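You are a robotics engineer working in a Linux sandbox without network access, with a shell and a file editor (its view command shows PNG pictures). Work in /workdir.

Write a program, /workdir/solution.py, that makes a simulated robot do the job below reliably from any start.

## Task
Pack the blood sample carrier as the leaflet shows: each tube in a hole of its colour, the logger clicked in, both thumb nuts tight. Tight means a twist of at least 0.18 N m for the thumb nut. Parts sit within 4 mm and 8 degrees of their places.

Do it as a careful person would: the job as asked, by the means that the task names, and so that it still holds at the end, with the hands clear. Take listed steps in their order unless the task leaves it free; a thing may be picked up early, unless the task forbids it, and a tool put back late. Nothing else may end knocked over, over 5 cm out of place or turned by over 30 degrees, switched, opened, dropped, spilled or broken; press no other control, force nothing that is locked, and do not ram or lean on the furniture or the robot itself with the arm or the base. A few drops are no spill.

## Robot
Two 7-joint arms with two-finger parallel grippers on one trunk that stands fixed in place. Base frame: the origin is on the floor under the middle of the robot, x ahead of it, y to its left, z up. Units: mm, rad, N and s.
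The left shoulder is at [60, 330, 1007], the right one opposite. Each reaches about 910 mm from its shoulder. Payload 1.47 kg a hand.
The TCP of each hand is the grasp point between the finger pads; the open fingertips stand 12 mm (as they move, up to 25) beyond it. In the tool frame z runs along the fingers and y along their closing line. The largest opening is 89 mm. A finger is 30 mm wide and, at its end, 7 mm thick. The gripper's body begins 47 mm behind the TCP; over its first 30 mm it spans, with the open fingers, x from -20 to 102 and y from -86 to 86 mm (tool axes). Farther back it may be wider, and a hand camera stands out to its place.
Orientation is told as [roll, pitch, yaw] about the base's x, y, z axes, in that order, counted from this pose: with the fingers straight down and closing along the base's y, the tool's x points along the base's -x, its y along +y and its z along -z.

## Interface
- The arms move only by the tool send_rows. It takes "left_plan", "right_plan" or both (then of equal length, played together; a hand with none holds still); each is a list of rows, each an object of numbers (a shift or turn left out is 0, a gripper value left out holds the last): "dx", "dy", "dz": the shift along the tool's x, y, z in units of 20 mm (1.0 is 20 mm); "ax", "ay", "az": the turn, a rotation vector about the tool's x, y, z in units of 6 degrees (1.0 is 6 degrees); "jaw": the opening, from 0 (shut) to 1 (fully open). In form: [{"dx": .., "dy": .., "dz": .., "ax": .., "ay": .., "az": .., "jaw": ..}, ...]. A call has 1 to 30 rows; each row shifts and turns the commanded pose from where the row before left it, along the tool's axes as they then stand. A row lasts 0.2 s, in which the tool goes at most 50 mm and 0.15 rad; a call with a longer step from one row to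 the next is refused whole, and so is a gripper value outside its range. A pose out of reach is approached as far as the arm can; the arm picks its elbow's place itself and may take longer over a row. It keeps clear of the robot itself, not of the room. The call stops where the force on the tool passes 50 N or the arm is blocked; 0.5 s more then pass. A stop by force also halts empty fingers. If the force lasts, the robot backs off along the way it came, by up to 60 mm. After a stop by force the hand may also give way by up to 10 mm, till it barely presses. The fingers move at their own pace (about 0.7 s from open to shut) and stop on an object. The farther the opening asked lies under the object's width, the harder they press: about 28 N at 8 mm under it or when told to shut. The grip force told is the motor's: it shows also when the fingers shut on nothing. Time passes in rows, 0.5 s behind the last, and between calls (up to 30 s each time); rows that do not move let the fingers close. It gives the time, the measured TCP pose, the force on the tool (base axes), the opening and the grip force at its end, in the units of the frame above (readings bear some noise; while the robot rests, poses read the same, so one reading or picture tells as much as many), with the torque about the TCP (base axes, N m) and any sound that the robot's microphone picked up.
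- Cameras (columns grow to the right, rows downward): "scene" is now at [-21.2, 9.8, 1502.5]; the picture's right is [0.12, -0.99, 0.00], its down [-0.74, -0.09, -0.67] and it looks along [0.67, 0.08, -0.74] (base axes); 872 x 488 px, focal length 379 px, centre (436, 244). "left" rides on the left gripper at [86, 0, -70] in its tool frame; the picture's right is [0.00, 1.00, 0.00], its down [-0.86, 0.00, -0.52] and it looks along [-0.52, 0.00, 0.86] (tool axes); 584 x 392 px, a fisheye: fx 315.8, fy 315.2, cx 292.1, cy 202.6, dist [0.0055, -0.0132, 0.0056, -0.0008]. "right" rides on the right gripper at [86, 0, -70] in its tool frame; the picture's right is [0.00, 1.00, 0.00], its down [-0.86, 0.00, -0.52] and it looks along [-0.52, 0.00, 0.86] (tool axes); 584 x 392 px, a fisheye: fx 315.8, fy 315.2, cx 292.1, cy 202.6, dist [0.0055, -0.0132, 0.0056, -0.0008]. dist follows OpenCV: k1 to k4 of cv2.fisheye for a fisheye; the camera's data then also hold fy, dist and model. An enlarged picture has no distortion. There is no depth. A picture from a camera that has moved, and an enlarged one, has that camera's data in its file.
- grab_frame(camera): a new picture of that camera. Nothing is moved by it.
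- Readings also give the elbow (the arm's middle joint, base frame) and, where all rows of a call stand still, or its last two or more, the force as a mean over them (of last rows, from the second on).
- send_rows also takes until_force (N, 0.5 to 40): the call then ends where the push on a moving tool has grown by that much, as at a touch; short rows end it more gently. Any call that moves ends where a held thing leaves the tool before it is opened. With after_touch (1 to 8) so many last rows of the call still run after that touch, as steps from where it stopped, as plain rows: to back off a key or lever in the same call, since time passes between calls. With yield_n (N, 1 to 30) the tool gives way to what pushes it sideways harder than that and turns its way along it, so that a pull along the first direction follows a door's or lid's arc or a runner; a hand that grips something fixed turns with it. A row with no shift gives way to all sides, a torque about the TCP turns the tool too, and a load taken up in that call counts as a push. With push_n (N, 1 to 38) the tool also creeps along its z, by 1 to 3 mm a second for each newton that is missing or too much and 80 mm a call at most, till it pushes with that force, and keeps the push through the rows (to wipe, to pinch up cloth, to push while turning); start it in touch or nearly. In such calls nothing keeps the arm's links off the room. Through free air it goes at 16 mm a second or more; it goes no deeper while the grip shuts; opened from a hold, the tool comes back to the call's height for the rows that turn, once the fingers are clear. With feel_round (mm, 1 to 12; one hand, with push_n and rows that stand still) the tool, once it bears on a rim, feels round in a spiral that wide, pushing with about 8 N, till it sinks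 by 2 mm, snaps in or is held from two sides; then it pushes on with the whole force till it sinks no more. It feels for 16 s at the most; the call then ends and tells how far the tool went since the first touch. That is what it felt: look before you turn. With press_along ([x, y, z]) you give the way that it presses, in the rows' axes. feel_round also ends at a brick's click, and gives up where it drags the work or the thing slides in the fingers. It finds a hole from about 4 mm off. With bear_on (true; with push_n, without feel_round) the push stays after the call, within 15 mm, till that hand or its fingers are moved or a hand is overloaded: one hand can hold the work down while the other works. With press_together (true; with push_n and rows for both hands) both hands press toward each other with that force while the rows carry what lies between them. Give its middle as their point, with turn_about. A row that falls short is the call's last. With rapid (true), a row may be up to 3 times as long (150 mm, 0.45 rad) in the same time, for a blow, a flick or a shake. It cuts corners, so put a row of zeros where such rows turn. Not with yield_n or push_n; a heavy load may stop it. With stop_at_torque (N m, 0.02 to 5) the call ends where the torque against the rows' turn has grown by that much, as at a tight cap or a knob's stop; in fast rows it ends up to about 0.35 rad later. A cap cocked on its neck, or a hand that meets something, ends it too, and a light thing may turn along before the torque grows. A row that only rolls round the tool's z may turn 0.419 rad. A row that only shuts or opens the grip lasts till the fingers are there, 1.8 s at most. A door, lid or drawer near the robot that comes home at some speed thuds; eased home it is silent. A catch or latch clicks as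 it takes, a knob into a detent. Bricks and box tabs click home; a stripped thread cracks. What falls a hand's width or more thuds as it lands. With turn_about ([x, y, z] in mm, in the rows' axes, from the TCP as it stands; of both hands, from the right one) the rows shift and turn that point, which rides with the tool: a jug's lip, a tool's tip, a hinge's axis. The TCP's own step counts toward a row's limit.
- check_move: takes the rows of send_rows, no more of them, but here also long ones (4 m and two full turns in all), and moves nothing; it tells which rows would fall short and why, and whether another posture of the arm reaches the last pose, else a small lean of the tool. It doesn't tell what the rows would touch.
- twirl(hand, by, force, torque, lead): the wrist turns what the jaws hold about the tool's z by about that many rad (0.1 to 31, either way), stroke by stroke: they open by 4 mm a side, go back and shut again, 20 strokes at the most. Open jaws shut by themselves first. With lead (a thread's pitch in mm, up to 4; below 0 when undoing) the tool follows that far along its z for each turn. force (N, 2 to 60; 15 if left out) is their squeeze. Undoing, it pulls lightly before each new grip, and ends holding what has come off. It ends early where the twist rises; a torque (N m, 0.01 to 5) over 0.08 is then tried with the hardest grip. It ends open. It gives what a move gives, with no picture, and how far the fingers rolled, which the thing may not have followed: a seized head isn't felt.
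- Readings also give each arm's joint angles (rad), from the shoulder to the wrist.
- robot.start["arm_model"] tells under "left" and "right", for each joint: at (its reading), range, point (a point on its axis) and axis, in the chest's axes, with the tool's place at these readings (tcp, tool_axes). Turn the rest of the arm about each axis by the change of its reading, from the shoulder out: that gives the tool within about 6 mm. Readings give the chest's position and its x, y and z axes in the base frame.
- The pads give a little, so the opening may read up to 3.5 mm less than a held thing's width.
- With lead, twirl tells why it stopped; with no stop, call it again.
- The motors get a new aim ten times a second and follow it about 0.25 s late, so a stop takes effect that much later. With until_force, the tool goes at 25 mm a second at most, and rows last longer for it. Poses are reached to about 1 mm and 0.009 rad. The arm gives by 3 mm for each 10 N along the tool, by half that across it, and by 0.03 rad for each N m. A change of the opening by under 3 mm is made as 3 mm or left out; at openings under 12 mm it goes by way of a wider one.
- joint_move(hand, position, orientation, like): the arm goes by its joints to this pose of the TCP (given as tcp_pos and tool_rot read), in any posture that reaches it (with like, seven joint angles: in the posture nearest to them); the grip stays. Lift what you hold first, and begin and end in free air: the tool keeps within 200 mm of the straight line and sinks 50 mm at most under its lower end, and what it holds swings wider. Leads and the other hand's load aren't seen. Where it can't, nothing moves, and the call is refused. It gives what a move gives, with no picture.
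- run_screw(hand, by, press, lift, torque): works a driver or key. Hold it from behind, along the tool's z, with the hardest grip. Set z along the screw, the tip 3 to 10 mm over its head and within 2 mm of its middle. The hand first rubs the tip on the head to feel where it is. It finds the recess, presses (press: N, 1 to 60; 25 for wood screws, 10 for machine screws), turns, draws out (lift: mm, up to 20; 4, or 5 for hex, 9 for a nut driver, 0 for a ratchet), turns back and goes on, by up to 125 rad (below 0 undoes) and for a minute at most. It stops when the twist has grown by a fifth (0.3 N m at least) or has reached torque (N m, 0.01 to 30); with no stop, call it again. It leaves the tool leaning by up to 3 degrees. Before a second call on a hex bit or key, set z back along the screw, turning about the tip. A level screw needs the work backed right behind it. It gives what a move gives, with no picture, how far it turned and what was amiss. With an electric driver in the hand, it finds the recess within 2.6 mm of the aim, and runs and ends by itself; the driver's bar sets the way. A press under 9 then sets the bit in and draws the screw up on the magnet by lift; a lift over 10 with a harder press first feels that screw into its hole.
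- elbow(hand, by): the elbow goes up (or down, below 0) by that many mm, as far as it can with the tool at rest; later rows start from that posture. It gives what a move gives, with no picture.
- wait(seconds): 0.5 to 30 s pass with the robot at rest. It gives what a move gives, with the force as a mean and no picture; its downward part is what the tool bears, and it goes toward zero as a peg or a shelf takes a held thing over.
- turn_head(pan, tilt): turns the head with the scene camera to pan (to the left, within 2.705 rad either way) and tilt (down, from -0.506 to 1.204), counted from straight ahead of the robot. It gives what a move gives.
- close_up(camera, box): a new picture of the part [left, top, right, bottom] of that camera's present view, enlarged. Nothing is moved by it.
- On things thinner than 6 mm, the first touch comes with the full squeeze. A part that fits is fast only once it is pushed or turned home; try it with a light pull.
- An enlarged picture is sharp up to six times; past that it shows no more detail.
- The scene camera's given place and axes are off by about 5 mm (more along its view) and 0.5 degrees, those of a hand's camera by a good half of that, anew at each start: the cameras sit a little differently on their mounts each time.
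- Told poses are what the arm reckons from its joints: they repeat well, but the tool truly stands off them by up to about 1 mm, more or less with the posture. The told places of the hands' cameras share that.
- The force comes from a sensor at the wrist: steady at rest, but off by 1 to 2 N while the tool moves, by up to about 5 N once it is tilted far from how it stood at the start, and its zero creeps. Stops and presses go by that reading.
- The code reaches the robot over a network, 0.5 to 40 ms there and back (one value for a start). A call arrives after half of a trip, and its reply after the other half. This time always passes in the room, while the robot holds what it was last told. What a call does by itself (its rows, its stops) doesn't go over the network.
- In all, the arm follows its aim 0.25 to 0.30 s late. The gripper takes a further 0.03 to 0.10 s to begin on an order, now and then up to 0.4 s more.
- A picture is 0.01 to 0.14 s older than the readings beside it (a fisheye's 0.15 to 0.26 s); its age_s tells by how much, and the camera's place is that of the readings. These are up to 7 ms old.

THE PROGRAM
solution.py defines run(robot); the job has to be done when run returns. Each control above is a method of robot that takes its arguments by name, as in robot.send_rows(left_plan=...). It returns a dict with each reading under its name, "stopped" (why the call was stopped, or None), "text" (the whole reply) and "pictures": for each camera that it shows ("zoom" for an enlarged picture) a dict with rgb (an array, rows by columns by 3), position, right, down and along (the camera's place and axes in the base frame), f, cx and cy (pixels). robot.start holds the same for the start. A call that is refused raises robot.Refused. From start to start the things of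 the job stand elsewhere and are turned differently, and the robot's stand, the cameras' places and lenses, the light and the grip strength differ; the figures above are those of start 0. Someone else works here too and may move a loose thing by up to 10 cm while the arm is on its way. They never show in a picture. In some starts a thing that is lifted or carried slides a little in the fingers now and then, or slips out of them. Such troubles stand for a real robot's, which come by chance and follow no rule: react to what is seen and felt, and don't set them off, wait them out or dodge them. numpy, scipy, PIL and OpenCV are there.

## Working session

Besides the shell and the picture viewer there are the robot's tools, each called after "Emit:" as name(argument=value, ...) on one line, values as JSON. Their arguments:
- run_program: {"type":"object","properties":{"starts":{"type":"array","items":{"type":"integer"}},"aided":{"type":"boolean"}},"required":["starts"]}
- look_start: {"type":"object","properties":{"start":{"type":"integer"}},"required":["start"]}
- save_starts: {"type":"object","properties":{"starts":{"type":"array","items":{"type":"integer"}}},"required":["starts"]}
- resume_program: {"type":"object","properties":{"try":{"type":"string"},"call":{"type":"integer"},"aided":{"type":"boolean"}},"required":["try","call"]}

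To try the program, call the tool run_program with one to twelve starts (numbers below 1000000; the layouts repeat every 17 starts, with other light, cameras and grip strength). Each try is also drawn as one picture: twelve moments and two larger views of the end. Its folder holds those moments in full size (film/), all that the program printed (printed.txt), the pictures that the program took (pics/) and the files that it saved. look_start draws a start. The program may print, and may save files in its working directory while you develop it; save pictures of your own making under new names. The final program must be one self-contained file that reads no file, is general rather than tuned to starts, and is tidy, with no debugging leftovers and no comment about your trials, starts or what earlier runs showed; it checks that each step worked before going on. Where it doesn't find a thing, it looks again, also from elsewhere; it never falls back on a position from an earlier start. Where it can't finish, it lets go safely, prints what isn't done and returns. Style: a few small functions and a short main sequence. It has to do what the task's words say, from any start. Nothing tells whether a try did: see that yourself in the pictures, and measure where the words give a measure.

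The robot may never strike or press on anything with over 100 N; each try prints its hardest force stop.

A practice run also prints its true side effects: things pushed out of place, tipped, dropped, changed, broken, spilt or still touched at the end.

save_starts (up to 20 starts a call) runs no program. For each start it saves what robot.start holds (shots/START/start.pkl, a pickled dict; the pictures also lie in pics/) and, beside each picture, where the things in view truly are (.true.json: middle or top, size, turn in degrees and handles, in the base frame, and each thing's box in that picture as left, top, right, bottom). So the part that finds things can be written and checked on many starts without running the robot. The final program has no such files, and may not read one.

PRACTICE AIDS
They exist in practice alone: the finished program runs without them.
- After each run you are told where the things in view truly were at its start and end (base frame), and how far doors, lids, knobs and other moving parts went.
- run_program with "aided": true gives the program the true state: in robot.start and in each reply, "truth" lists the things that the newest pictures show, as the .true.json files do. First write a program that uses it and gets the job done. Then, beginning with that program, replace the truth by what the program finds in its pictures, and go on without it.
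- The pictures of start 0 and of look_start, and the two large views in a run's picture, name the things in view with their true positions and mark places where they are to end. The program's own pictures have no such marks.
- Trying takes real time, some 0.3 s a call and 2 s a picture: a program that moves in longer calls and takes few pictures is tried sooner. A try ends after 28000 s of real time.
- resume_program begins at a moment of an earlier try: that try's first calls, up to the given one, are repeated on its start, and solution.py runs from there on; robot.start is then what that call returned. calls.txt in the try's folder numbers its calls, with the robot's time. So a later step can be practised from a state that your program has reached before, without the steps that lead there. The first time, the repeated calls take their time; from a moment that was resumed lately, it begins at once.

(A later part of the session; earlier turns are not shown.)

```bash
cd /workdir; ls; wc -l src/*; cat src/a_vision.py
```

```text
base.py
build.sh
carr.pkl
dev.py
fitdev.py
g1.py
g2.py
g3.py
kin.py
lay.png
lay.py
lay.txt
m.png
m2.png
mont.py
pics
runs
shots
solution.py
src
start0
  303 src/a_vision.py
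  197 src/b_arm.py
  286 src/c_job.py
   22 src/col.py
   11 src/dbg.py
  184 src/phys.py
   97 src/plan0.py
   15 src/t2.py
   23 src/t_spot.py
   37 src/z_debug.py
 1175 total
"""Pack the blood sample carrier: rack, tubes, cool packs, logger, lid and thumb nuts.

Lengths are in mm, angles in rad, poses are 4 x 4 matrices in the base frame. Things are
found in the hand cameras by their colour and then fitted by their edges.
"""
from dataclasses import dataclass, field
from itertools import product

import cv2
import numpy as np
from numpy.linalg import inv, norm
from scipy.ndimage import map_coordinates
from scipy.spatial import cKDTree
from scipy.spatial.transform import Rotation


# ---------------------------------------------------------------- geometry

def frame(x=0.0, y=0.0, z=0.0, yaw=0.0):
    c, s = np.cos(yaw), np.sin(yaw)
    return np.array([[c, -s, 0, x], [s, c, 0, y], [0, 0, 1, z], [0, 0, 0, 1]])


def motion(vector):
    """The pose given by a shift and a rotation vector."""
    pose = frame(*vector[:3])
    pose[:3, :3] = Rotation.from_rotvec(vector[3:6]).as_matrix()
    return pose


def turn_of(pose):
    return Rotation.from_matrix(pose[:3, :3]).as_rotvec()


def moved(pose, points):
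    return points @ pose[:3, :3].T + pose[:3, 3]


def raised(pose, by):
    return frame(z=by) @ pose


def at_height(pose, z):
    return raised(pose, z - pose[2, 3])


def tool(heading, lean):
    """Fingers down, the camera towards `heading`, the wrist leaning away from it."""
    return frame(yaw=heading) @ motion([0, 0, 0, 0, -lean, 0]) @ np.diag([1.0, -1, -1, 1])


def oblong(length, width, *levels, x=0.0, y=0.0, corner=0.0):
    """The outline of a rectangle with round corners, at each of these heights."""
    angles = np.linspace(0, np.pi / 2, 8 if corner else 1)
    return np.array([[x + i * (length / 2 - corner) + corner * np.cos(a + k * np.pi / 2),
                      y + j * (width / 2 - corner) + corner * np.sin(a + k * np.pi / 2), z]
                     for z in levels
                     for k, (i, j) in enumerate(((1, 1), (-1, 1), (-1, -1), (1, -1)))
                     for a in angles])


def disc(radius, *levels, x=0.0, y=0.0):
    return oblong(2 * radius, 2 * radius, *levels, x=x, y=y, corner=radius)


def along(line, spacing):
    """Points at about even steps along a line through these points."""
    run = np.r_[0, np.cumsum(norm(np.diff(line, axis=0), axis=1))]
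    steps = np.linspace(0, run[-1], int(run[-1] / spacing) + 2)
    return np.stack([np.interp(steps, run, column) for column in line.T], 1)


def surface(prism):
    """Points all over the sides and the top of a prism."""
    low, high = (along(np.vstack([ring, ring[:1]]), 5) for ring in np.split(prism, 2))
    sides = [low + (high - low) * t for t in np.linspace(0, 1, int(np.ptp(prism[:, 2]) / 7) + 2)]
    top = [high[::2] + (high.mean(0) - high[::2]) * t for t in (0.25, 0.5, 0.75)]
    return np.vstack(sides + top)


# ---------------------------------------------------------------- the things of the job

BENCH = 740.0                       # nominal height of the bench, measured anew by each hand
BENCH_COLOUR = (150, 135, 112)      # pictures are white-balanced to this
COLOURS = {  # hue, half its range, saturation, brightness; RGB weights that make the colour stand out
    "blue": (220, 16, (0.35, 1), (35, 400), (-1, 0, 1)),
    "cyan": (168, 30, (0.18, 1), (45, 400), (-1, 0.5, 0.5)),
    "orange": (20, 10, (0.48, 1), (65, 400), (1, -0.6, -0.4)),
    "purple": (274, 22, (0.28, 1), (45, 400), (0, -1, 1)),
    "red": (358, 12, (0.42, 1), (60, 400), (1, -1, 0)),
    "yellow": (48, 10, (0.52, 1), (70, 400), (0.5, 0.5, -1)),
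    "green": (127, 26, (0.28, 1), (45, 400), (-1, 1, 0)),
    "white": (0, 180, (0, 0.15), (105, 400), (-0.3, 0, 1)),
    "dark": (0, 180, (0, 0.25), (0, 88), (-0.5, -0.5, 0)),
    "glass": (0, 180, (0, 0.2), (88, 400), (-1, 0, 0.5)),
}
HOLE_COLUMNS = {"purple": -48, "red": -16, "yellow": 16, "green": 48}
HOLE_ROWS = (14, -14)
POCKET, FLOOR, DECK, LEDGE = -22, 12, 32, 26
SLOT_ROW, PACK_SLOTS, POSTS, POST_TOP = 34, (-53, 53), (-94, 94), 126


@dataclass(eq=False)
class Kind:
    name: str
    colour: str                 # the colour it is found by
    blob: np.ndarray            # the part of it that has this colour
    solids: list                # prisms that make it up
    outlines: list              # (points, colour inside) of the edges to fit
    turns: int = 1              # in how many turns about its axis it looks alike
    holds: list = field(default_factory=list)   # ways to grip it: heading, width, depth, shifts, play
    drops: tuple = (0,)         # from how high it may slide into its seat
    base: float = 0             # its height over the bench where it is stored

    def __post_init__(self):
        self.skin = np.vstack([surface(prism) for prism in self.solids])
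        self.height = self.skin[:, 2].max()


def tube_kind(colour):
    cap = np.vstack([disc(8, 66, 83), disc(7, 84)])
    return Kind(f"{colour} tube", colour, cap, [disc(8, 66, 84), disc(6.5, 2, 66)], [(cap, colour)],
                12, [(0, 16, 15, (0,), 5)], (0, 8, 17), 6)


CARRIER = Kind(
    "carrier", "blue", oblong(220, 120, 0, DECK),
    [oblong(220, 120, 0, DECK)] + [disc(r, low, high, x=x) for x in POSTS
                                   for r, low, high in ((6, DECK, 108), (3, 108, POST_TOP))],
    [(np.vstack([oblong(220, 120, LEDGE, corner=6), oblong(212, 112, DECK, corner=3)]), "blue"),
     (oblong(147.7, 57.6, DECK, y=POCKET), "dark"), (oblong(27.3, 17.3, DECK, y=SLOT_ROW), "dark")]
    + [(oblong(65.4, 21.3, DECK, x=x, y=SLOT_ROW), "dark") for x in PACK_SLOTS])
RACK = Kind(
    "rack", "white", oblong(146, 56, 42), [oblong(146, 56, 0, 42)],
    [(disc(12, 42, x=x, y=y), colour) for colour, x in HOLE_COLUMNS.items() for y in HOLE_ROWS],
    1, [(0, 56, 17, (0, -15, 15, -30, 30), 14)])
TUBES = {colour: tube_kind(colour) for colour in HOLE_COLUMNS}
STAND = Kind("tube stand", "dark", oblong(170, 80, 0, 36), [oblong(170, 80, 0, 36)], [], 2)
PACK_BODY = np.vstack([oblong(64, 20, 1, 79, corner=1.5), oblong(62, 18, 0, 80, corner=0.5)])
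PACK = Kind("cool pack", "cyan", PACK_BODY, [oblong(64, 20, 0, 80), disc(6, 80, 88)], [(PACK_BODY, "cyan")],
            2, [(0, 20, 30, (0, -18, 18), 10), (np.pi / 2, 64, 20, (0, -5, 5), 8)], (0, 8))
LOGGER_BODY = np.vstack([oblong(26, 16, 1, 83, corner=1.5), oblong(24, 14, 0, 84, corner=0.5)])
LOGGER = Kind("logger", "orange", LOGGER_BODY, [oblong(26, 16, 0, 84)], [(LOGGER_BODY, "orange")],
              1, [(0, 16, 16, (0,), 8), (np.pi / 2, 26, 15, (0,), 8)], (0, 7, 13))
HANDLE = np.vstack([oblong(76, 14, 87, 112, corner=2), oblong(74, 12, 113, corner=1)])
LID = Kind("lid", "blue", HANDLE, [oblong(220, 120, 0, 87), oblong(76, 14, 87, 113)], [(HANDLE, "blue")],
           2, [(0, 14, 22, (0, -15, 15), 14), (np.pi / 2, 76, 21, (0,), 12)])
NUT = Kind("thumb nut", "dark", disc(14, 0, 18), [disc(14, 0, 18)], [(disc(14, 0, 18), "dark")],
           12, [(0, 28, 13, (0,), 8)])
STOCK = {CARRIER: 1, RACK: 1, LID: 1, LOGGER: 1, PACK: 2, NUT: 2, **dict.fromkeys(TUBES.values(), 2)}


@dataclass(eq=False)
class Thing:
    kind: Kind
    pose: np.ndarray
    score: float = 0.0
    seat: np.ndarray = None     # its pose on the carrier, once it is packed

    def solids(self):
        return [moved(self.pose, prism) for prism in self.kind.solids]


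# ---------------------------------------------------------------- seeing

class Picture:
    def __init__(self, shot, balance, mount, fingers):
        self.rgb = cv2.GaussianBlur(shot["rgb"].astype(np.float32) * np.float32(balance), (0, 0), 0.8)
        self.hsv = cv2.cvtColor(self.rgb, cv2.COLOR_RGB2HSV)
        self.focal, self.centre = shot["f"], np.array([shot["cx"], shot["cy"]]) - 0.5
        told = frame(*shot["position"])
        told[:3, :3] = Rotation.from_matrix(np.transpose([shot["right"], shot["down"], shot["along"]])).as_matrix()
        self.camera = told @ mount
        self.fingers = self.cover(fingers) > 0
        self.channels = {}

    def pixels(self, points):
        seen = moved(inv(self.camera), points)
        return seen[:, :2] / np.maximum(seen[:, 2:], 10) * self.focal + self.centre

    def hull(self, points):
        return cv2.convexHull(np.float32(self.pixels(points)))

    def ground(self, pixels, z):
        """Where the rays through these pixels meet the height z."""
        rays = np.insert((pixels - self.centre) / self.focal, 2, 1, axis=-1) @ self.camera[:3, :3].T
        return self.camera[:3, 3] + rays * (z - self.camera[2, 3]) / rays[..., 2:]

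    def mask(self, colour):
        hue, spread, saturation, brightness, _ = COLOURS[colour]
        h, s, v = cv2.split(self.hsv)
        return ((abs((h - hue + 180) % 360 - 180) <= spread) & (s >= saturation[0]) & (s <= saturation[1])
                & (v >= brightness[0]) & (v <= brightness[1]) & ~self.fingers)

    def blobs(self, colour):
        mask = cv2.morphologyEx(np.uint8(self.mask(colour)), cv2.MORPH_CLOSE, np.ones((5, 5)))
        return [c for c in cv2.findContours(mask, cv2.RETR_LIST, cv2.CHAIN_APPROX_NONE)[0]
                if cv2.contourArea(c, True) < -60]

    def cover(self, solids):
        """For each pixel, the top of the highest of these solids that shows there."""
        tops = np.zeros(self.rgb.shape[:2], np.float32)
        for solid in sorted(solids, key=lambda s: s[:, 2].max()):
            if moved(inv(self.camera), solid)[:, 2].min() > 10:
                cv2.fillConvexPoly(tops, np.int32(self.hull(solid)), float(solid[:, 2].max()))
        return cv2.dilate(tops, np.ones((5, 5)))

    def edges(self, pose, outline, colour, reach, cover):
        """Visible points of an outline, their normals, and the edge found within `reach` pixels of each."""
        if colour not in self.channels:
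            self.channels[colour] = self.rgb @ np.float32(COLOURS[colour][4])
        corners = self.pixels(moved(pose, outline))
        ring = cv2.convexHull(np.float32(corners), returnPoints=False)[:, 0]
        ring = np.r_[ring, ring[0]]
        sides = np.diff(corners[ring], axis=0)
        run = np.r_[0, np.cumsum(norm(sides, axis=1))]
        steps = np.arange(1, min(run[-1], 8000), 4)
        points = np.stack([np.interp(steps, run, column) for column in outline[ring].T], 1)
        normals = (sides[:, ::-1] * (1, -1) / np.diff(run)[:, None])[np.searchsorted(run, steps) - 1]
        placed = moved(pose, points)
        pixels = self.pixels(placed)
        hidden = map_coordinates(cover + 1e4 * self.fingers, pixels.T[::-1], order=0, cval=1e4) > placed[:, 2] + 2
        points, normals, pixels = points[~hidden], normals[~hidden], pixels[~hidden]
        offsets = np.arange(-reach - 2, reach + 2.1, 0.5)
        grid = pixels[:, None] + offsets[:, None] * normals[:, None]
        profile = map_coordinates(self.channels[colour], [grid[..., 1], grid[..., 0]], order=1, mode="nearest")
        slope, offsets = (profile[:, :-4] - profile[:, 4:]) / 2, offsets[3:-3]
        peaks = slope[:, 1:-1] * (slope[:, 1:-1] > np.maximum(np.maximum(slope[:, :-2], slope[:, 2:]), 1.5))
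        best = np.argmax(peaks * np.exp(-0.5 * (offsets / reach) ** 2), axis=1)
        before, peak, after = (slope[np.arange(len(best)), best + k] for k in range(3))
        offset = offsets[best] + 0.25 * (before - after) / np.where(peaks.any(1), before - 2 * peak + after, np.nan)
        return points, normals, pixels + offset[:, None] * normals, len(steps)


ON_BENCH = (30, 30, 0.01, 1e-4, 1e-4, 0.3)      # how far a fit may shift and turn a thing


def fit(pictures, pose, outlines, slack=ON_BENCH, others=(), pivot=None, reaches=(10, 5, 3, 2)):
    """Fit a thing's pose to its edges; six more figures in `slack` also fit the camera on its mount.

    Gives the pose, the share of the visible outline that lies on an edge, the share of the
    outline that is visible, and the camera's correction.
    """
    pivot = pose if pivot is None else pivot
    covers = [picture.cover(others) for picture in pictures]
    slack, size = np.array(slack), len(slack)

    def placed(x):
        return pivot @ motion(x) @ inv(pivot) @ pose

    def apparent(picture, x):
        return picture.camera @ inv(picture.camera @ motion(x[6:])) @ placed(x) if size > 6 else placed(x)

    def misfit(x):
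        return np.concatenate([((p.pixels(moved(apparent(p, x), points)) - found) * normals).sum(1)
                               for p, (points, normals, found) in zip(pictures, seen)])

    x = np.zeros(size)
    for reach in reaches:
        edges = [[p.edges(apparent(p, x), *outline, reach, cover) for outline in outlines]
                 for p, cover in zip(pictures, covers)]
        seen = [[np.vstack([e[k] for e in found]) for k in range(3)] for found in edges]
        error = misfit(x)
        good = np.isfinite(error)
        slopes = np.stack([(misfit(x + step) - error)[good] / 1e-5 for step in 1e-5 * np.eye(size)], 1)
        step = np.zeros(size)
        for scale in np.geomspace(reach, max(0.4, reach / 5), 8):
            weighted = slopes.T / (1 + ((error[good] + slopes @ step) / scale) ** 2)
            step = -np.linalg.solve(weighted @ slopes + np.diag(slack ** -2.0), weighted @ error[good] + x / slack ** 2)
        x = x + step
    support = np.sum(abs(misfit(x)) < 1.3) / max(len(error), 12)
    visible = len(error) / max(sum(e[3] for found in edges for e in found), 1)
    return placed(x), support, visible, motion(x[6:]) if size > 6 else None


def overlay(picture, blob, kind, pose):
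    """Slide a thing over the bench till it covers the blob; gives their overlap and that pose."""
    def middle(hull):
        m = cv2.moments(hull)
        return picture.ground(np.array([m["m10"], m["m01"]]) / max(m["m00"], 1), centre[2])

    centre = moved(pose, kind.blob).mean(0)
    pose = frame(*(middle(blob) - centre)) @ pose
    pose = frame(*(middle(blob) - middle(picture.hull(moved(pose, kind.blob))))) @ pose
    hull = picture.hull(moved(pose, kind.blob))
    common = cv2.intersectConvexConvex(blob, hull)[0]
    return common / (cv2.contourArea(blob) + cv2.contourArea(hull) - common), pose


def spot(picture, kind, base, others=()):
    """All things of this kind that stand at the height `base` in the picture."""
    things = []
    for blob in picture.blobs(kind.colour):
        blob = cv2.convexHull(np.float32(blob))
        yaws = np.arange(0, np.pi, np.pi / 18) if kind.turns <= 2 else [0]
        overlap, pose = max((overlay(picture, blob, kind, frame(z=base, yaw=yaw)) for yaw in yaws), key=lambda m: m[0])
        if overlap > 0.62:
            fits = [fit([picture], pose @ frame(yaw=yaw), kind.outlines, others=others)
                    for yaw in ((0, np.pi) if kind.turns == 1 else (0,))]
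            pose, support, visible, _ = max(fits, key=lambda f: f[1])
            if support > 0.6 and visible > 0.5:
                things.append(Thing(kind, pose, overlap * support * visible))
    return things
```

```bash
cd /workdir; cat src/b_arm.py; cat src/z_debug.py; cat build.sh
```

```text
# ---------------------------------------------------------------- the arms

class Trouble(Exception):
    """A step did not go as planned."""


FAR_VIEW, NEAR_VIEW = [142, 0, 442, 300], [110, 10, 474, 374]
CAMERA, CAMERA_TILT = np.array([86, 0, -70]), 0.543
FULL_STRETCH = 640


def fingertip(opening):
    """How far the fingertips stand beyond the TCP."""
    return 25 - max(opening - 15, 0) ** 2 / 420


def hand_boxes(opening):
    """Lower and upper corners of the boxes that hold the hand's half on the tool's +y side."""
    tip, inner, links = fingertip(opening), opening / 2, 55 + 0.3 * opening
    boxes = np.array([
        [-15, 15, inner, inner + 7, tip - 40, tip],                         # pad
        [-9, 9, inner, inner + 13.5, tip - 45, tip - 8],                    # back of the finger
        [-15, 15, inner, (inner + 13.5 + links) / 2, -32, tip - 38],        # links
        [-17, 17, inner, links, -77, -32],
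        [-20, 28, 0, 52, -80, -47], [-40, 40, 0, 52, -160, -80],            # body
        [0, 108, 0, 20, -110, -60], [-55, 55, 0, 55, -310, -160]])          # camera, wrist
    return boxes[:, ::2], boxes[:, 1::2]


def lowest(pose, opening):
    """The height of the hand's lowest point."""
    low, high = hand_boxes(opening)
    up = pose[2, :3] * (1, np.sign(pose[2, 1]) * -1, 1)
    return pose[2, 3] + np.minimum(low * up, high * up).sum(1).min()


def clearance(pose, opening, points):
    """The gap between the hand and these points, counted up to 20 mm."""
    points = moved(inv(pose), points)
    points[:, 1] = abs(points[:, 1])
    points = points[(points[:, 1] < 105) & (points[:, 0] > -75) & (points[:, 0] < 130) & (points[:, 2] < 45)]
    low, high = hand_boxes(opening)
    gaps = np.maximum(np.maximum(low[:, None] - points, points - high[:, None]), 0)
    return np.sqrt((gaps ** 2).sum(2).min(initial=400))


class Arm:
    def __init__(self, robot, name):
        self.robot, self.name, self.side = robot, name, 1 if name == "left" else -1
        self.shoulder = np.add(robot.start["chest position"], (60, 330 * self.side, 0))
        self.reading = robot.start
        self.aim = self.pose()      # the pose last commanded
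        self.mount, self.balance, self.bench = np.eye(4), None, BENCH
        self.rest = frame(480, 430 * self.side, 1120) @ tool(0, 0.36)

    def read(self, key):
        return self.reading[f"{self.name}_{key}"]

    def pose(self):
        pose = frame(*self.read("tcp_pos"))
        pose[:3, :3] = Rotation.from_euler("xyz", self.read("tool_rot")).as_matrix() @ np.diag([-1, 1, -1])
        return pose

    def to_wrist(self, pose):
        return pose[:3, 3] - 246.9 * pose[:3, 2] - self.shoulder

    def stretch(self, pose):
        """How far upper arm and forearm have to span for this pose."""
        span = self.to_wrist(pose)
        axial = span @ pose[:3, 2]
        return np.hypot(axial, np.sqrt(span @ span - axial ** 2) - 76)

    def bearing(self, pose):
        """The direction of the arm, and how far the hand is twisted from it."""
        x, y, _ = self.to_wrist(pose)
        arm = np.arctan2(y, x)
        return arm, (np.arctan2(pose[0, 1], -pose[1, 1]) - arm + np.pi) % (2 * np.pi) - np.pi

    def in_reach(self, pose):
        """The pose, drawn towards the shoulder as far as is needed."""
        inward = (self.shoulder - pose[:3, 3])[:2]
        for _ in range(300):
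            if self.stretch(pose) > FULL_STRETCH + 3:
                pose = frame(*inward / norm(inward)) @ pose
        return pose

    def path(self, start, end, step):
        """Poses on the way, turning the wrist the way round that keeps it off its stops."""
        first, last = sum(self.bearing(start)), sum(self.bearing(end))
        tilt = turn_of(inv(frame(yaw=-first) @ start) @ frame(yaw=-last) @ end)
        shift = end[:3, 3] - start[:3, 3]
        count = int(np.ceil(max(norm(shift) / step, (abs(last - first) + norm(tilt)) / 0.14, 1e-3)))
        poses = [frame(*(start[:3, 3] + t * shift), t * (last - first)) @ frame(*-start[:3, 3]) @ start
                 @ motion([0, 0, 0, *(t * tilt)]) for t in np.arange(1, count + 1) / count]
        return [self.in_reach(pose) for pose in poses]

    def send(self, poses, jaw=None, **guards):
        """Play one row for each pose; tells whether an asked-for touch or twist ended them."""
        rows = []
        for pose in poses:
            step = inv(self.aim) @ pose
            values = [*step[:3, 3] / 20, *np.degrees(turn_of(step)) / 6]
            rows.append(dict(zip(("dx", "dy", "dz", "ax", "ay", "az"), map(float, values))))
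            self.aim = pose
        if jaw is not None:
            rows[0]["jaw"] = float(np.clip(jaw / 89, 0, 1))
        self.reading = self.robot.send_rows(**{f"{self.name}_plan": rows}, **guards)
        stopped = self.reading["stopped"] or ""
        if "as far along" in stopped and "until_force" in guards:
            self.aim = at_height(self.aim, self.pose()[2, 3])
        elif stopped or "out of reach" in self.reading["text"]:
            self.aim = self.pose()
            if not (guards and "asked" in stopped or "feel_round" in guards):
                raise Trouble(stopped or f"the {self.name} arm cannot reach there")
        return bool(stopped)

    def go(self, *goals, step=32, pause=0, jaw=None, **guards):
        poses = [self.aim]
        for goal in goals:
            poses += self.path(poses[-1], goal, step)
        poses = poses[1:] + pause * poses[-1:]
        return any(self.send(poses[k:k + 30], jaw, **guards) for k in range(0, len(poses), 30))

    def jaw(self, opening):
        self.go(pause=2, jaw=opening)
        return self.read("width")

    def unfold(self):
        """Into the rest pose, in a posture that leaves the wrist free to turn both ways."""
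        self.go(frame(*np.subtract((420, 430 * self.side, 1100), self.aim[:3, 3])) @ self.aim)
        angles = Rotation.from_matrix(self.rest[:3, :3] @ np.diag([-1, 1, -1])).as_euler("xyz")
        self.reading = self.robot.joint_move(hand=self.name, position=self.rest[:3, 3].tolist(),
                                             orientation=angles.tolist(), like=[0, 0.2, 0, 1.9, 0, 1.2, 0])
        self.aim = self.rest

    def look(self, box):
        """A picture with the arm at rest."""
        self.go(pause=2)
        lag = inv(self.aim) @ self.pose()
        if norm(lag[:3, 3]) > 2.5 or norm(turn_of(lag)) > 0.015:
            self.aim = self.pose()
        shot = self.robot.close_up(camera=self.name, box=box)["pictures"]["zoom"]
        if self.balance is None:
            self.balance = BENCH_COLOUR / np.median(shot["rgb"][100:440].reshape(-1, 3), axis=0)
        low, high = hand_boxes(self.read("width"))
        fingers = [moved(self.pose(), np.array(list(product(*zip(a, b)))) * (1, side, 1))
                   for a, b in zip(low[:4], high[:4]) for side in (1, -1)]
        return Picture(shot, self.balance, self.mount, fingers)

    def viewpoint(self, target, distance, attitude):
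        """The pose from which the target shows above the fingers."""
        sight = np.array([-np.sin(CAMERA_TILT - 0.2), 0, np.cos(CAMERA_TILT - 0.2)])
        return frame(*target) @ attitude @ frame(*(-distance * sight - CAMERA))


# ---------------------------------------------------------------- choosing grips

@dataclass(eq=False)
class Grip:
    pose: np.ndarray            # the hand's pose on the thing
    width: float
    opening: float              # before gripping and after letting go
    cost: float


def grips(kind):
    """All ways to hold a thing from above, with the hand leaning about its closing line."""
    found = []
    for (heading, width, depth, shifts, play), lean in product(kind.holds, np.radians(np.arange(-30, 56, 5))):
        for shift, flip in product(shifts, (0, np.pi) if kind.turns == 1 else (0,)):
            top = 80 if kind is PACK else kind.height
            cover = depth - 15 * abs(np.sin(lean))
            tip = frame(yaw=heading + flip) @ frame(shift + cover / 2 * np.tan(lean), 0, top - cover)
            cost = (lean / 0.5) ** 2 * (3 if lean < 0 else 1) + (shift / 25) ** 2
            found.append(Grip(tip @ tool(0, lean) @ frame(z=-fingertip(width)), width, width + play, cost))
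    return found


def stance(arm, kind, grip, pose, points, ceiling, drops=(0,)):
    """The best way to be at a thing with this grip: (cost, the thing's pose so turned, drop), or None."""
    options = []
    for turn, drop in product(range(kind.turns), drops):
        turned = pose @ frame(yaw=2 * np.pi * turn / kind.turns)
        hand = raised(turned, drop) @ grip.pose
        stretch = max(arm.stretch(hand), arm.stretch(at_height(turned, ceiling) @ grip.pose))
        twist = abs(arm.bearing(hand)[1])
        if stretch < FULL_STRETCH and twist < 2.5:
            options.append((max(stretch - 610, 0) / 25 + 0.3 * twist ** 2 + drop / 10, turned, drop))
    best = None
    for cost, turned, drop in sorted(options, key=lambda option: option[0]):
        if best is None or cost + 0.4 < best[0]:
            gap = clearance(raised(turned, drop) @ grip.pose, grip.opening, points)
            if gap > 2 and (best is None or cost + 8 / gap < best[0]):
                best = (cost + 8 / gap, turned, drop)
    return best


# ---- development only
_N = [0]
def _fmt(a):
    if isinstance(a, np.ndarray) and a.shape == (4, 4):
        r = np.degrees(turn_of(a))
        return "<%.1f %.1f %.1f|%.1f %.1f %.1f>" % (*a[:3, 3], *r)
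    if isinstance(a, np.ndarray): return "[" + " ".join(("%.3f" if abs(a).max() < .03 else "%.1f") % v for v in a) + "]"
    if isinstance(a, (float, np.floating)): return "%.2f" % a
    return str(a)
_LOG = open("log.txt", "w")
def log(*args, pic=None, draw=()):
    tag = ""
    if pic is not None:
        _N[0] += 1; tag = "#%d" % _N[0]
        im = np.ascontiguousarray(np.clip(pic.rgb[..., ::-1], 0, 255).astype(np.uint8))
        for pose, kind in draw:
            for V, c in kind.outlines:
                cv2.polylines(im, [np.round(pic.hull(moved(pose, V)) * 16).astype(np.int32)], True, (0, 255, 255), 1, cv2.LINE_AA, 4)
        cv2.imwrite("o%03d.jpg" % _N[0], im)
        import pickle
        pickle.dump(dict(camera=pic.camera, focal=pic.focal, centre=pic.centre, draw=[(p, k.name) for p, k in draw], **pic.debug), open("o%03d.pkl" % _N[0], "wb"))
    print(*map(_fmt, args), tag, file=_LOG, flush=True)
_look = Arm.look
def _look2(self, box):
    p = _look(self, box); p.debug = dict(hand=self.pose(), width=self.read("width"), balance=self.balance, jpg=cv2.imencode(".png", np.clip(p.rgb[..., ::-1], 0, 255).astype(np.uint8))[1]); return p
Arm.look = _look2
_send = Arm.send
_SEEN = set()
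def _send2(self, poses, jaw=None, **guards):
    try: return _send(self, poses, jaw, **guards)
    finally:
        o = self.reading
        ex = [l for l in o["text"].split("\n") if l.split(":")[0] not in self.robot.start and not any(k in l for k in ("mean force", "joints allow", "stops so far", "as much as was asked"))]
        if ex: log("   >>", o["t"], ex)
Arm.send = _send2
cd /workdir; cat src/a_vision.py src/b_arm.py src/c_job.py > solution.py; [ "$1" = final ] || cat src/z_debug.py >> solution.py
```

```bash
cd /workdir; cat src/c_job.py; ls runs; tail -40 runs/017_start14/log.txt
```

```text
# ---------------------------------------------------------------- the bench

def leaflet_points(picture):
    """Points on the leaflet, which stands at the back and runs out of the top of the picture."""
    points = [np.zeros((0, 3))]
    for blob in picture.blobs("white"):
        if blob[:, 0, 1].min() < 3 and cv2.contourArea(blob) > 1200:
            rim = picture.ground(blob[:, 0], BENCH)
            lanes = np.round(rim[:, 1] / 12)
            foot = np.array([rim[lanes == lane][rim[lanes == lane, 0].argmin()] for lane in np.unique(lanes)])
            points += [foot + (0.2 * z, 0, z) for z in range(0, 300, 15)]
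    return np.vstack(points)


def apart(a, b):
    return norm(a[:2, 3] - b[:2, 3])


class Bench:
    """What is known of the things on the bench, and the looking that keeps it true."""

    def __init__(self, robot):
        self.arms = [Arm(robot, "left"), Arm(robot, "right")]
        self.things, self.leaflet = [], np.zeros((0, 3))
        self.carrier = None

    def loose(self, kind):
        return [t for t in self.things if t.kind is kind and t.seat is None]

    def solids(self, *but):
        return [solid for t in self.things if t not in but for solid in t.solids()]

    def points(self, *but):
        return np.vstack([moved(t.pose, t.kind.skin) for t in self.things if t not in but] + [self.leaflet])

    def ceiling(self):
        """The height at which things are carried over all the others."""
        return max([BENCH + POST_TOP] + [solid[:, 2].max() for solid in self.solids()]) + 10

    def rise(self, arm):
        arm.go(raised(arm.aim, max(self.ceiling() - lowest(arm.aim, arm.read("width")), 0)))

    def travel(self, arm, *goals, **options):
        """Move one arm over the things, with the other one out of its way."""
        for other in self.arms:
            if other is not arm and not np.allclose(other.aim, other.rest, atol=5):
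                self.rise(other)
                other.go(other.rest)
        self.rise(arm)
        arm.go(*goals, **options)

    def is_free(self, thing):
        """Whether a thing seen could truly stand there: not in the leaflet, not in another thing."""
        if len(self.leaflet):
            beside = self.leaflet[abs(self.leaflet[:, 1] - thing.pose[1, 3]) < 12]
            if len(beside) and beside[:, 0].min() < thing.pose[0, 3]:
                return False
        return not any(cv2.pointPolygonTest(cv2.convexHull(np.float32(other.solids()[0][:, :2])),
                                            thing.pose[:2, 3].tolist(), True) > -5
                       for other in self.things if other.kind is not STAND or not thing.kind.base)

    def take_stock(self, views):
        """Forget the things that have gone from their places, and take in those newly seen."""
        for arm, picture in views:
            for thing in [t for t in self.things if t.seat is None and t.kind not in (STAND, CARRIER)]:
                pose, support, visible, _ = fit([picture], thing.pose, thing.kind.outlines, others=self.solids(thing))
                if visible > 0.6 and support < 0.45:
                    self.things.remove(thing)
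        for kind, count in STOCK.items():
            if sum(t.kind is kind for t in self.things) < count:
                seen = [t for arm, picture in views for t in spot(picture, kind, arm.bench + kind.base)]
                for thing in sorted(seen, key=lambda t: -t.score):
                    if sum(t.kind is kind for t in self.things) < count and self.is_free(thing):
                        self.things.append(thing)

    def survey(self, lanes=(400, 135), x=590):
        """Look over the whole bench, each hand over its own half."""
        views = []
        for arm in self.arms:
            for y in lanes:
                self.travel(arm, frame(x, y * arm.side, 1160) @ tool(0, 0.36), jaw=89)
                views.append((arm, arm.look(FAR_VIEW)))
        if not len(self.leaflet):
            self.leaflet = np.vstack([leaflet_points(picture) for _, picture in views])
        self.take_stock(views)
        tubes = np.array([t.pose[:2, 3] for t in self.things if t.kind.base and t.seat is None])
        if len(tubes) == 8:
            x, y = np.linalg.svd(tubes - tubes.mean(0))[2][0]
            self.things = [t for t in self.things if t.kind is not STAND]
            self.things.append(Thing(STAND, frame(*tubes.mean(0), BENCH, np.arctan2(y, x))))

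    def find(self, kind):
        """The loose things of a kind; looks again, from other places, if none is known."""
        for lanes, x in (((400, 135), 590), ((520, 280, 20), 640), ((280, 0), 500)):
            if not self.loose(kind):
                self.survey(lanes, x)
        if not self.loose(kind):
            raise Trouble(f"no {kind.name} found")
        return self.loose(kind)

    def set_carrier(self, pose):
        self.carrier.pose = pose
        for thing in self.things:
            if thing.seat is not None:
                thing.pose = pose @ thing.seat

    def calibrate(self, arm):
        """Find how the hand's camera truly sits, from several views of the carrier."""
        pictures = []
        for heading, lean, roll in ((0, 0.5, 0), (-0.6, 0.5, -1.3), (0, 0.8, 0), (0.6, 0.5, 1.3)):
            attitude = tool(heading - 0.3 * arm.side, lean) @ frame(yaw=roll)
            self.travel(arm, arm.viewpoint(self.carrier.pose[:3, 3] + (0, 0, DECK), 330, attitude))
            pictures.append(arm.look(FAR_VIEW))
        pose, support, _, arm.mount = fit(pictures, at_height(self.carrier.pose, BENCH), CARRIER.outlines,
                                          (30, 30, 0.2, 1e-4, 1e-4, 0.3, 5, 5, 5, 0.02, 0.02, 0.02),
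                                          self.solids(self.carrier), reaches=(20, 12, 8, 5, 3, 2))
        if support < 0.6:
            raise Trouble("the carrier does not show clearly")
        arm.bench = pose[2, 3]
        self.set_carrier(pose)
        log("calibrated", arm.name, support, arm.mount[:3, 3], turn_of(arm.mount), pose)


# ---------------------------------------------------------------- moving things

def plan(bench, things, goal):
    """The best (cost, arm, thing, grip, pose, goal, drop) to bring one of these things to the goal."""
    kind, ceiling, plans = things[0].kind, bench.ceiling(), []
    for thing in things:
        points = bench.points(thing)
        for arm, grip in product(bench.arms, grips(kind)):
            start = stance(arm, kind, grip, thing.pose, points, ceiling)
            end = start and stance(arm, kind, grip, goal, points, ceiling, kind.drops)
            if end:
                plans.append((grip.cost + start[0] + end[0], arm, thing, grip, start[1], *end[1:]))
    return min(plans, key=lambda p: p[0], default=None)


def pick(bench, arm, thing, grip, pose):
    """Look at the thing from close by, grip it and lift it; gives its pose in the hand."""
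    kind, hand = thing.kind, pose @ grip.pose
    hover = at_height(pose, bench.ceiling()) @ grip.pose
    bench.travel(arm, raised(hand, bench.ceiling() - lowest(hand, grip.opening)), jaw=grip.opening + 10)
    for height in (None, 45):
        if height and arm.aim[2, 3] > hand[2, 3] + height + 20:
            arm.go(raised(hand, height), until_force=6)
        elif height:
            break
        picture = arm.look(NEAR_VIEW)
        pose, support, visible, _ = fit([picture], at_height(pose, arm.bench + kind.base), kind.outlines,
                                        (30, 30, 0.01, 1e-4, 1e-4, 0.3 if kind.turns <= 2 else 1e-5),
                                        others=bench.solids(thing), reaches=(20, 10, 5, 3, 2))
        log("  at", kind.name, support, visible, pose, pic=picture, draw=[(pose, kind)])
        if support < 0.6 or apart(pose @ grip.pose, hand) > 8:
            bench.things.remove(thing)
            raise Trouble(f"the {kind.name} is not where it was")
        hand = pose @ grip.pose
    thing.pose = pose
    arm.go(raised(hand, 35), jaw=grip.opening, pause=1)
    if arm.go(hand, step=5, until_force=5):
        raise Trouble(f"the fingers met something at the {kind.name}")
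    held = inv(arm.pose()) @ pose
    width = arm.jaw(grip.width - 10)
    log("  gripped", width, arm.read("grip_force"), held @ grip.pose)
    if abs(width - grip.width) > 3.5:
        raise Trouble(f"the {kind.name} is not in the grip")
    bench.things.remove(thing)
    arm.go(raised(hand, 45), step=10)
    arm.go(hover)
    return frame(y=-(held @ grip.pose)[1, 3]) @ held


def measure(bench, arm, kind, held):
    """From one picture: the carrier's pose, and the pose of the held thing in the hand."""
    picture, hand = arm.look(NEAR_VIEW), arm.pose()
    pose, support, visible, _ = fit([picture], hand @ held, kind.outlines, (1, 0.3, 1, 0.003, 0.02, 0.01), pivot=hand,
                                    reaches=(20, 10, 5, 3, 2))
    carried = [raised(np.eye(4), 0)] and Thing(kind, pose).solids()
    carrier, csupport, cvisible, _ = fit([picture], at_height(bench.carrier.pose, arm.bench), CARRIER.outlines,
                                       (3, 3, 0.1, 1e-4, 1e-4, 0.03), bench.solids(bench.carrier) + carried)
    log("  held", support, visible, inv(hand) @ pose @ inv(held), "carrier", csupport, cvisible, carrier,
        pic=picture, draw=[(pose, kind), (carrier, CARRIER)])
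    bench.set_carrier(carrier)
    return inv(hand) @ pose


def insert(bench, arm, kind, held, seat, entry, drop):
    """Lower the held thing into its seat, which it enters `entry` mm above it."""
    goal = bench.carrier.pose @ seat
    clear = max([goal[2, 3] + entry] + [t.pose[2, 3] + t.kind.height for t in bench.things if t.seat is not None]) + 12
    if kind is LID: clear = bench.ceiling()
    if kind is NUT: clear = goal[2, 3] + entry + 12
    arm.go(at_height(goal, bench.ceiling()) @ inv(held), at_height(goal, clear) @ inv(held))
    for attempt in range(6):
        held = measure(bench, arm, kind, held)
        goal = bench.carrier.pose @ seat
        target = goal @ inv(held)
        arm.go(at_height(goal, clear) @ inv(held))
        if arm.go(raised(target, entry + 10), step=5, until_force=5):
            arm.go(at_height(goal, clear) @ inv(held), step=10); log("    early touch"); continue
        for height in (entry + 7, entry + 4, entry + 2):
            arm.go(raised(target, height), step=8, pause=1)
            error = raised(goal, height)[:3, 3] - (arm.pose() @ held)[:3, 3]
            target = frame(*0.6 * error) @ target
            log("    error", error, turn_of(arm.pose() @ held @ inv(goal)))
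        arm.go(raised(target, entry - 4), step=1.5, until_force=4)
        gap = (arm.pose() @ held)[2, 3] - goal[2, 3]
        log("    gap", gap, (arm.pose() @ held)[:3, 3] - goal[:3, 3], arm.read("ft_force"))
        if gap < entry - 2.5:
            arm.go(raised(target, drop or -2), step=3, until_force=7)
            gap = (arm.pose() @ held)[2, 3] - goal[2, 3]
            log("    gap", gap, (arm.pose() @ held)[:3, 3] - goal[:3, 3], arm.read("ft_force"))
            if gap < drop + 3:
                return held
        arm.go(at_height(goal, clear) @ inv(held), step=10)
    raise Trouble(f"the {kind.name} does not go in")


def pack(bench, kind, seat, entry):
    for attempt in range(4):
        try:
            return pack1(bench, kind, seat, entry)
        except Trouble as trouble:
            log("TROUBLE", trouble); print("TROUBLE", kind.name, trouble)
            for arm in bench.arms:
                if arm.read("grip_force") > 5: arm.jaw(arm.read("width") + 10)
                bench.rise(arm)
    raise Trouble("gave up")


def click_home(bench, logger):
    top = logger.pose @ frame(z=LOGGER.height)
    points, options = bench.points(logger), []
    for arm, heading, lean in product(bench.arms, np.radians(np.arange(-90, 91, 15)), np.radians(np.arange(0, 46, 5))):
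        hand = frame(*top[:3, 3]) @ tool(heading, lean) @ frame(15 * (lean > 0) * -1, 0, -fingertip(0))
        if arm.stretch(raised(hand, 45)) < FULL_STRETCH:
            gap = clearance(raised(hand, -2), 0, points)
            if gap > 1.5: options.append((lean + 0.5 / gap + 0.1 * abs(arm.bearing(hand)[1]), arm, hand))
    _, arm, hand = min(options, key=lambda o: o[0])
    bench.travel(arm, raised(hand, bench.ceiling() - top[2, 3]), jaw=0)
    arm.go(raised(hand, 18), step=15)
    arm.go(raised(hand, -12), step=2, until_force=22)
    log("pressed", arm.pose() @ inv(hand), arm.read("ft_force"), arm.reading.get("heard"), hand)
    bench.rise(arm)


def pack1(bench, kind, seat, entry):
    cost, arm, thing, grip, pose, goal, drop = plan(bench, bench.find(kind), bench.carrier.pose @ seat)
    log("==", kind.name, arm.name, cost, "width", grip.width, "lean", np.degrees(np.arccos(-grip.pose[2, 2])), "drop", drop)
    turned = inv(bench.carrier.pose) @ goal
    held = pick(bench, arm, thing, grip, pose)
    insert(bench, arm, kind, held, turned, entry, drop)
    arm.jaw(grip.opening)
    arm.go(raised(arm.aim, 25), step=8)
    thing.seat = turned
    bench.things.append(thing)
    bench.set_carrier(bench.carrier.pose)
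    bench.rise(arm)
    picture = arm.look(NEAR_VIEW)
    pose, support, visible, _ = fit([picture], thing.pose, kind.outlines, (2, 2, 2, 0.01, 0.01, 0.03), bench.solids(thing))
    log("  placed", support, visible, inv(thing.pose) @ pose, pic=picture, draw=[(pose, kind)])
    return arm


def run(robot):
    bench = Bench(robot)
    for arm in bench.arms:
        arm.unfold()
    bench.carrier = bench.find(CARRIER)[0]
    for arm in bench.arms[::-1]:
        bench.calibrate(arm)
    for t in bench.things: log(t.kind.name, t.score, t.pose)
    pack(bench, RACK, frame(0, POCKET, FLOOR), DECK - FLOOR)
    for colour, x in HOLE_COLUMNS.items():
        for y in HOLE_ROWS:
            pack(bench, TUBES[colour], frame(x, POCKET + y, FLOOR + 8), 34)
    for x in PACK_SLOTS:
        pack(bench, PACK, frame(x, SLOT_ROW, FLOOR), DECK - FLOOR)
    pack(bench, LOGGER, frame(0, SLOT_ROW, FLOOR), DECK - FLOOR)
    click_home(bench, [t for t in bench.things if t.kind is LOGGER][0])
    pack(bench, LID, frame(0, 0, LEDGE), 17)
    for arm in bench.arms:
        bench.travel(arm, arm.viewpoint(moved(bench.carrier.pose, np.array([-94 * arm.side, 0, 120.])), 170, tool(0, 0.5)), jaw=60)
        log("post", pic=arm.look(FAR_VIEW), draw=[(bench.carrier.pose, CARRIER)])
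002_start1
003_start0
004_start0
005_start0
006_start8
007_start4
008_start0
008_start1
008_start10
008_start11
008_start2
008_start3
008_start4
008_start5
008_start6
008_start7
008_start8
008_start9
009_start12
009_start13
009_start14
009_start15
009_start16
010_start12
011_start12
012_start12
013_start12
014_start12
015_start12
016_start14
016_start4
017_start14
  at cool pack 1.00 1.00 <546.7 -122.6 738.7|0.0 -0.0 -73.7> #33
  at cool pack 1.00 1.00 <546.6 -122.6 738.7|0.0 -0.0 -73.6> #34
  gripped 64.00 25.10 <-0.2 -0.1 -0.3|-0.0 -0.2 0.0> 
  held 0.60 0.76 <-0.9 0.1 -0.7|-0.1 4.8 0.2> carrier 0.98 0.36 <675.2 87.8 738.7|0.0 0.0 -91.8> #35
    error [-0.5 -0.1 0.7] [0.002 -0.004 -0.002] 
    error [-0.5 -0.4 0.0] [0.002 -0.004 -0.002] 
    error [0.2 0.7 0.1] [0.002 -0.004 -0.002] 
    gap 19.57 [0.3 0.0 19.6] [-0.1, 0.6, 0.2] 
  held 0.89 0.73 <2.4 -0.1 -0.3|0.1 -5.2 -0.0> carrier 0.97 0.43 <675.1 87.8 738.7|0.0 0.0 -91.9> #36
    error [-0.1 0.3 0.8] [0.002 0.003 0.001] 
    error [-0.1 0.1 0.3] [0.002 0.003 0.001] 
    error [-0.3 -0.0 0.0] [0.002 0.003 0.001] 
    gap 16.25 [-0.1 0.6 16.3] [0.1, 0.4, -1.0] 
    gap 1.15 [0.6 -0.3 1.2] [-0.7, 1.1, 3.4] 
  placed 0.92 0.63 <0.5 0.6 1.0|0.3 0.0 0.2> #37
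== logger left 4.55 width 16 lean 10.00 drop 0 
  at logger 1.00 1.00 <524.9 62.3 738.7|-0.0 -0.0 68.8> #38
  at logger 0.96 1.00 <525.3 62.0 738.7|-0.0 0.0 68.8> #39
  gripped 16.00 23.10 <0.3 -0.4 -1.4|0.2 -0.1 -0.2> 
  held 0.98 0.54 <0.5 0.4 -0.4|-0.1 -0.4 0.1> carrier 0.98 0.26 <674.9 87.8 738.6|0.0 0.0 -91.9> #40
    error [-0.0 0.3 1.6] [0.005 -0.000 -0.001] 
    error [-0.1 0.2 0.5] [0.005 -0.000 -0.001] 
    error [-0.1 0.4 -0.2] [0.003 -0.000 -0.001] 
    gap 16.47 [0.3 0.5 16.5] [-0.2, 0.4, -0.2] 
    gap 1.37 [0.4 0.2 1.4] [-1.2, 0.9, 3.9] 
  placed 1.00 0.66 <0.6 0.1 1.4|-0.0 0.0 -0.1> #41
   >> 491.60 ['heard: snap'] 
pressed <15.3 0.8 -9.4|-0.1 -0.9 -0.2> [-3.8, 1.5, 16.4] snap <708.9 86.6 859.6|178.5 -23.5 0.0> 
== lid right 1.99 width 76 lean 25.00 drop 0 
  at lid 0.49 1.00 <662.5 -155.5 739.7|-0.0 0.0 -88.4> #42
TROUBLE the lid is not where it was 
== lid right 1.99 width 76 lean 25.00 drop 0 
  at lid 0.49 1.00 <662.7 -157.1 739.7|-0.0 0.0 -88.4> #43
TROUBLE the lid is not where it was 
== lid right 1.99 width 76 lean 25.00 drop 0 
  at lid 0.51 1.00 <662.9 -155.7 739.7|-0.0 0.0 -88.6> #44
TROUBLE the lid is not where it was 
== lid right 1.99 width 76 lean 25.00 drop 0 
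  at lid 0.52 1.00 <662.6 -155.5 739.7|-0.0 0.0 -88.7> #45
TROUBLE the lid is not where it was 
```

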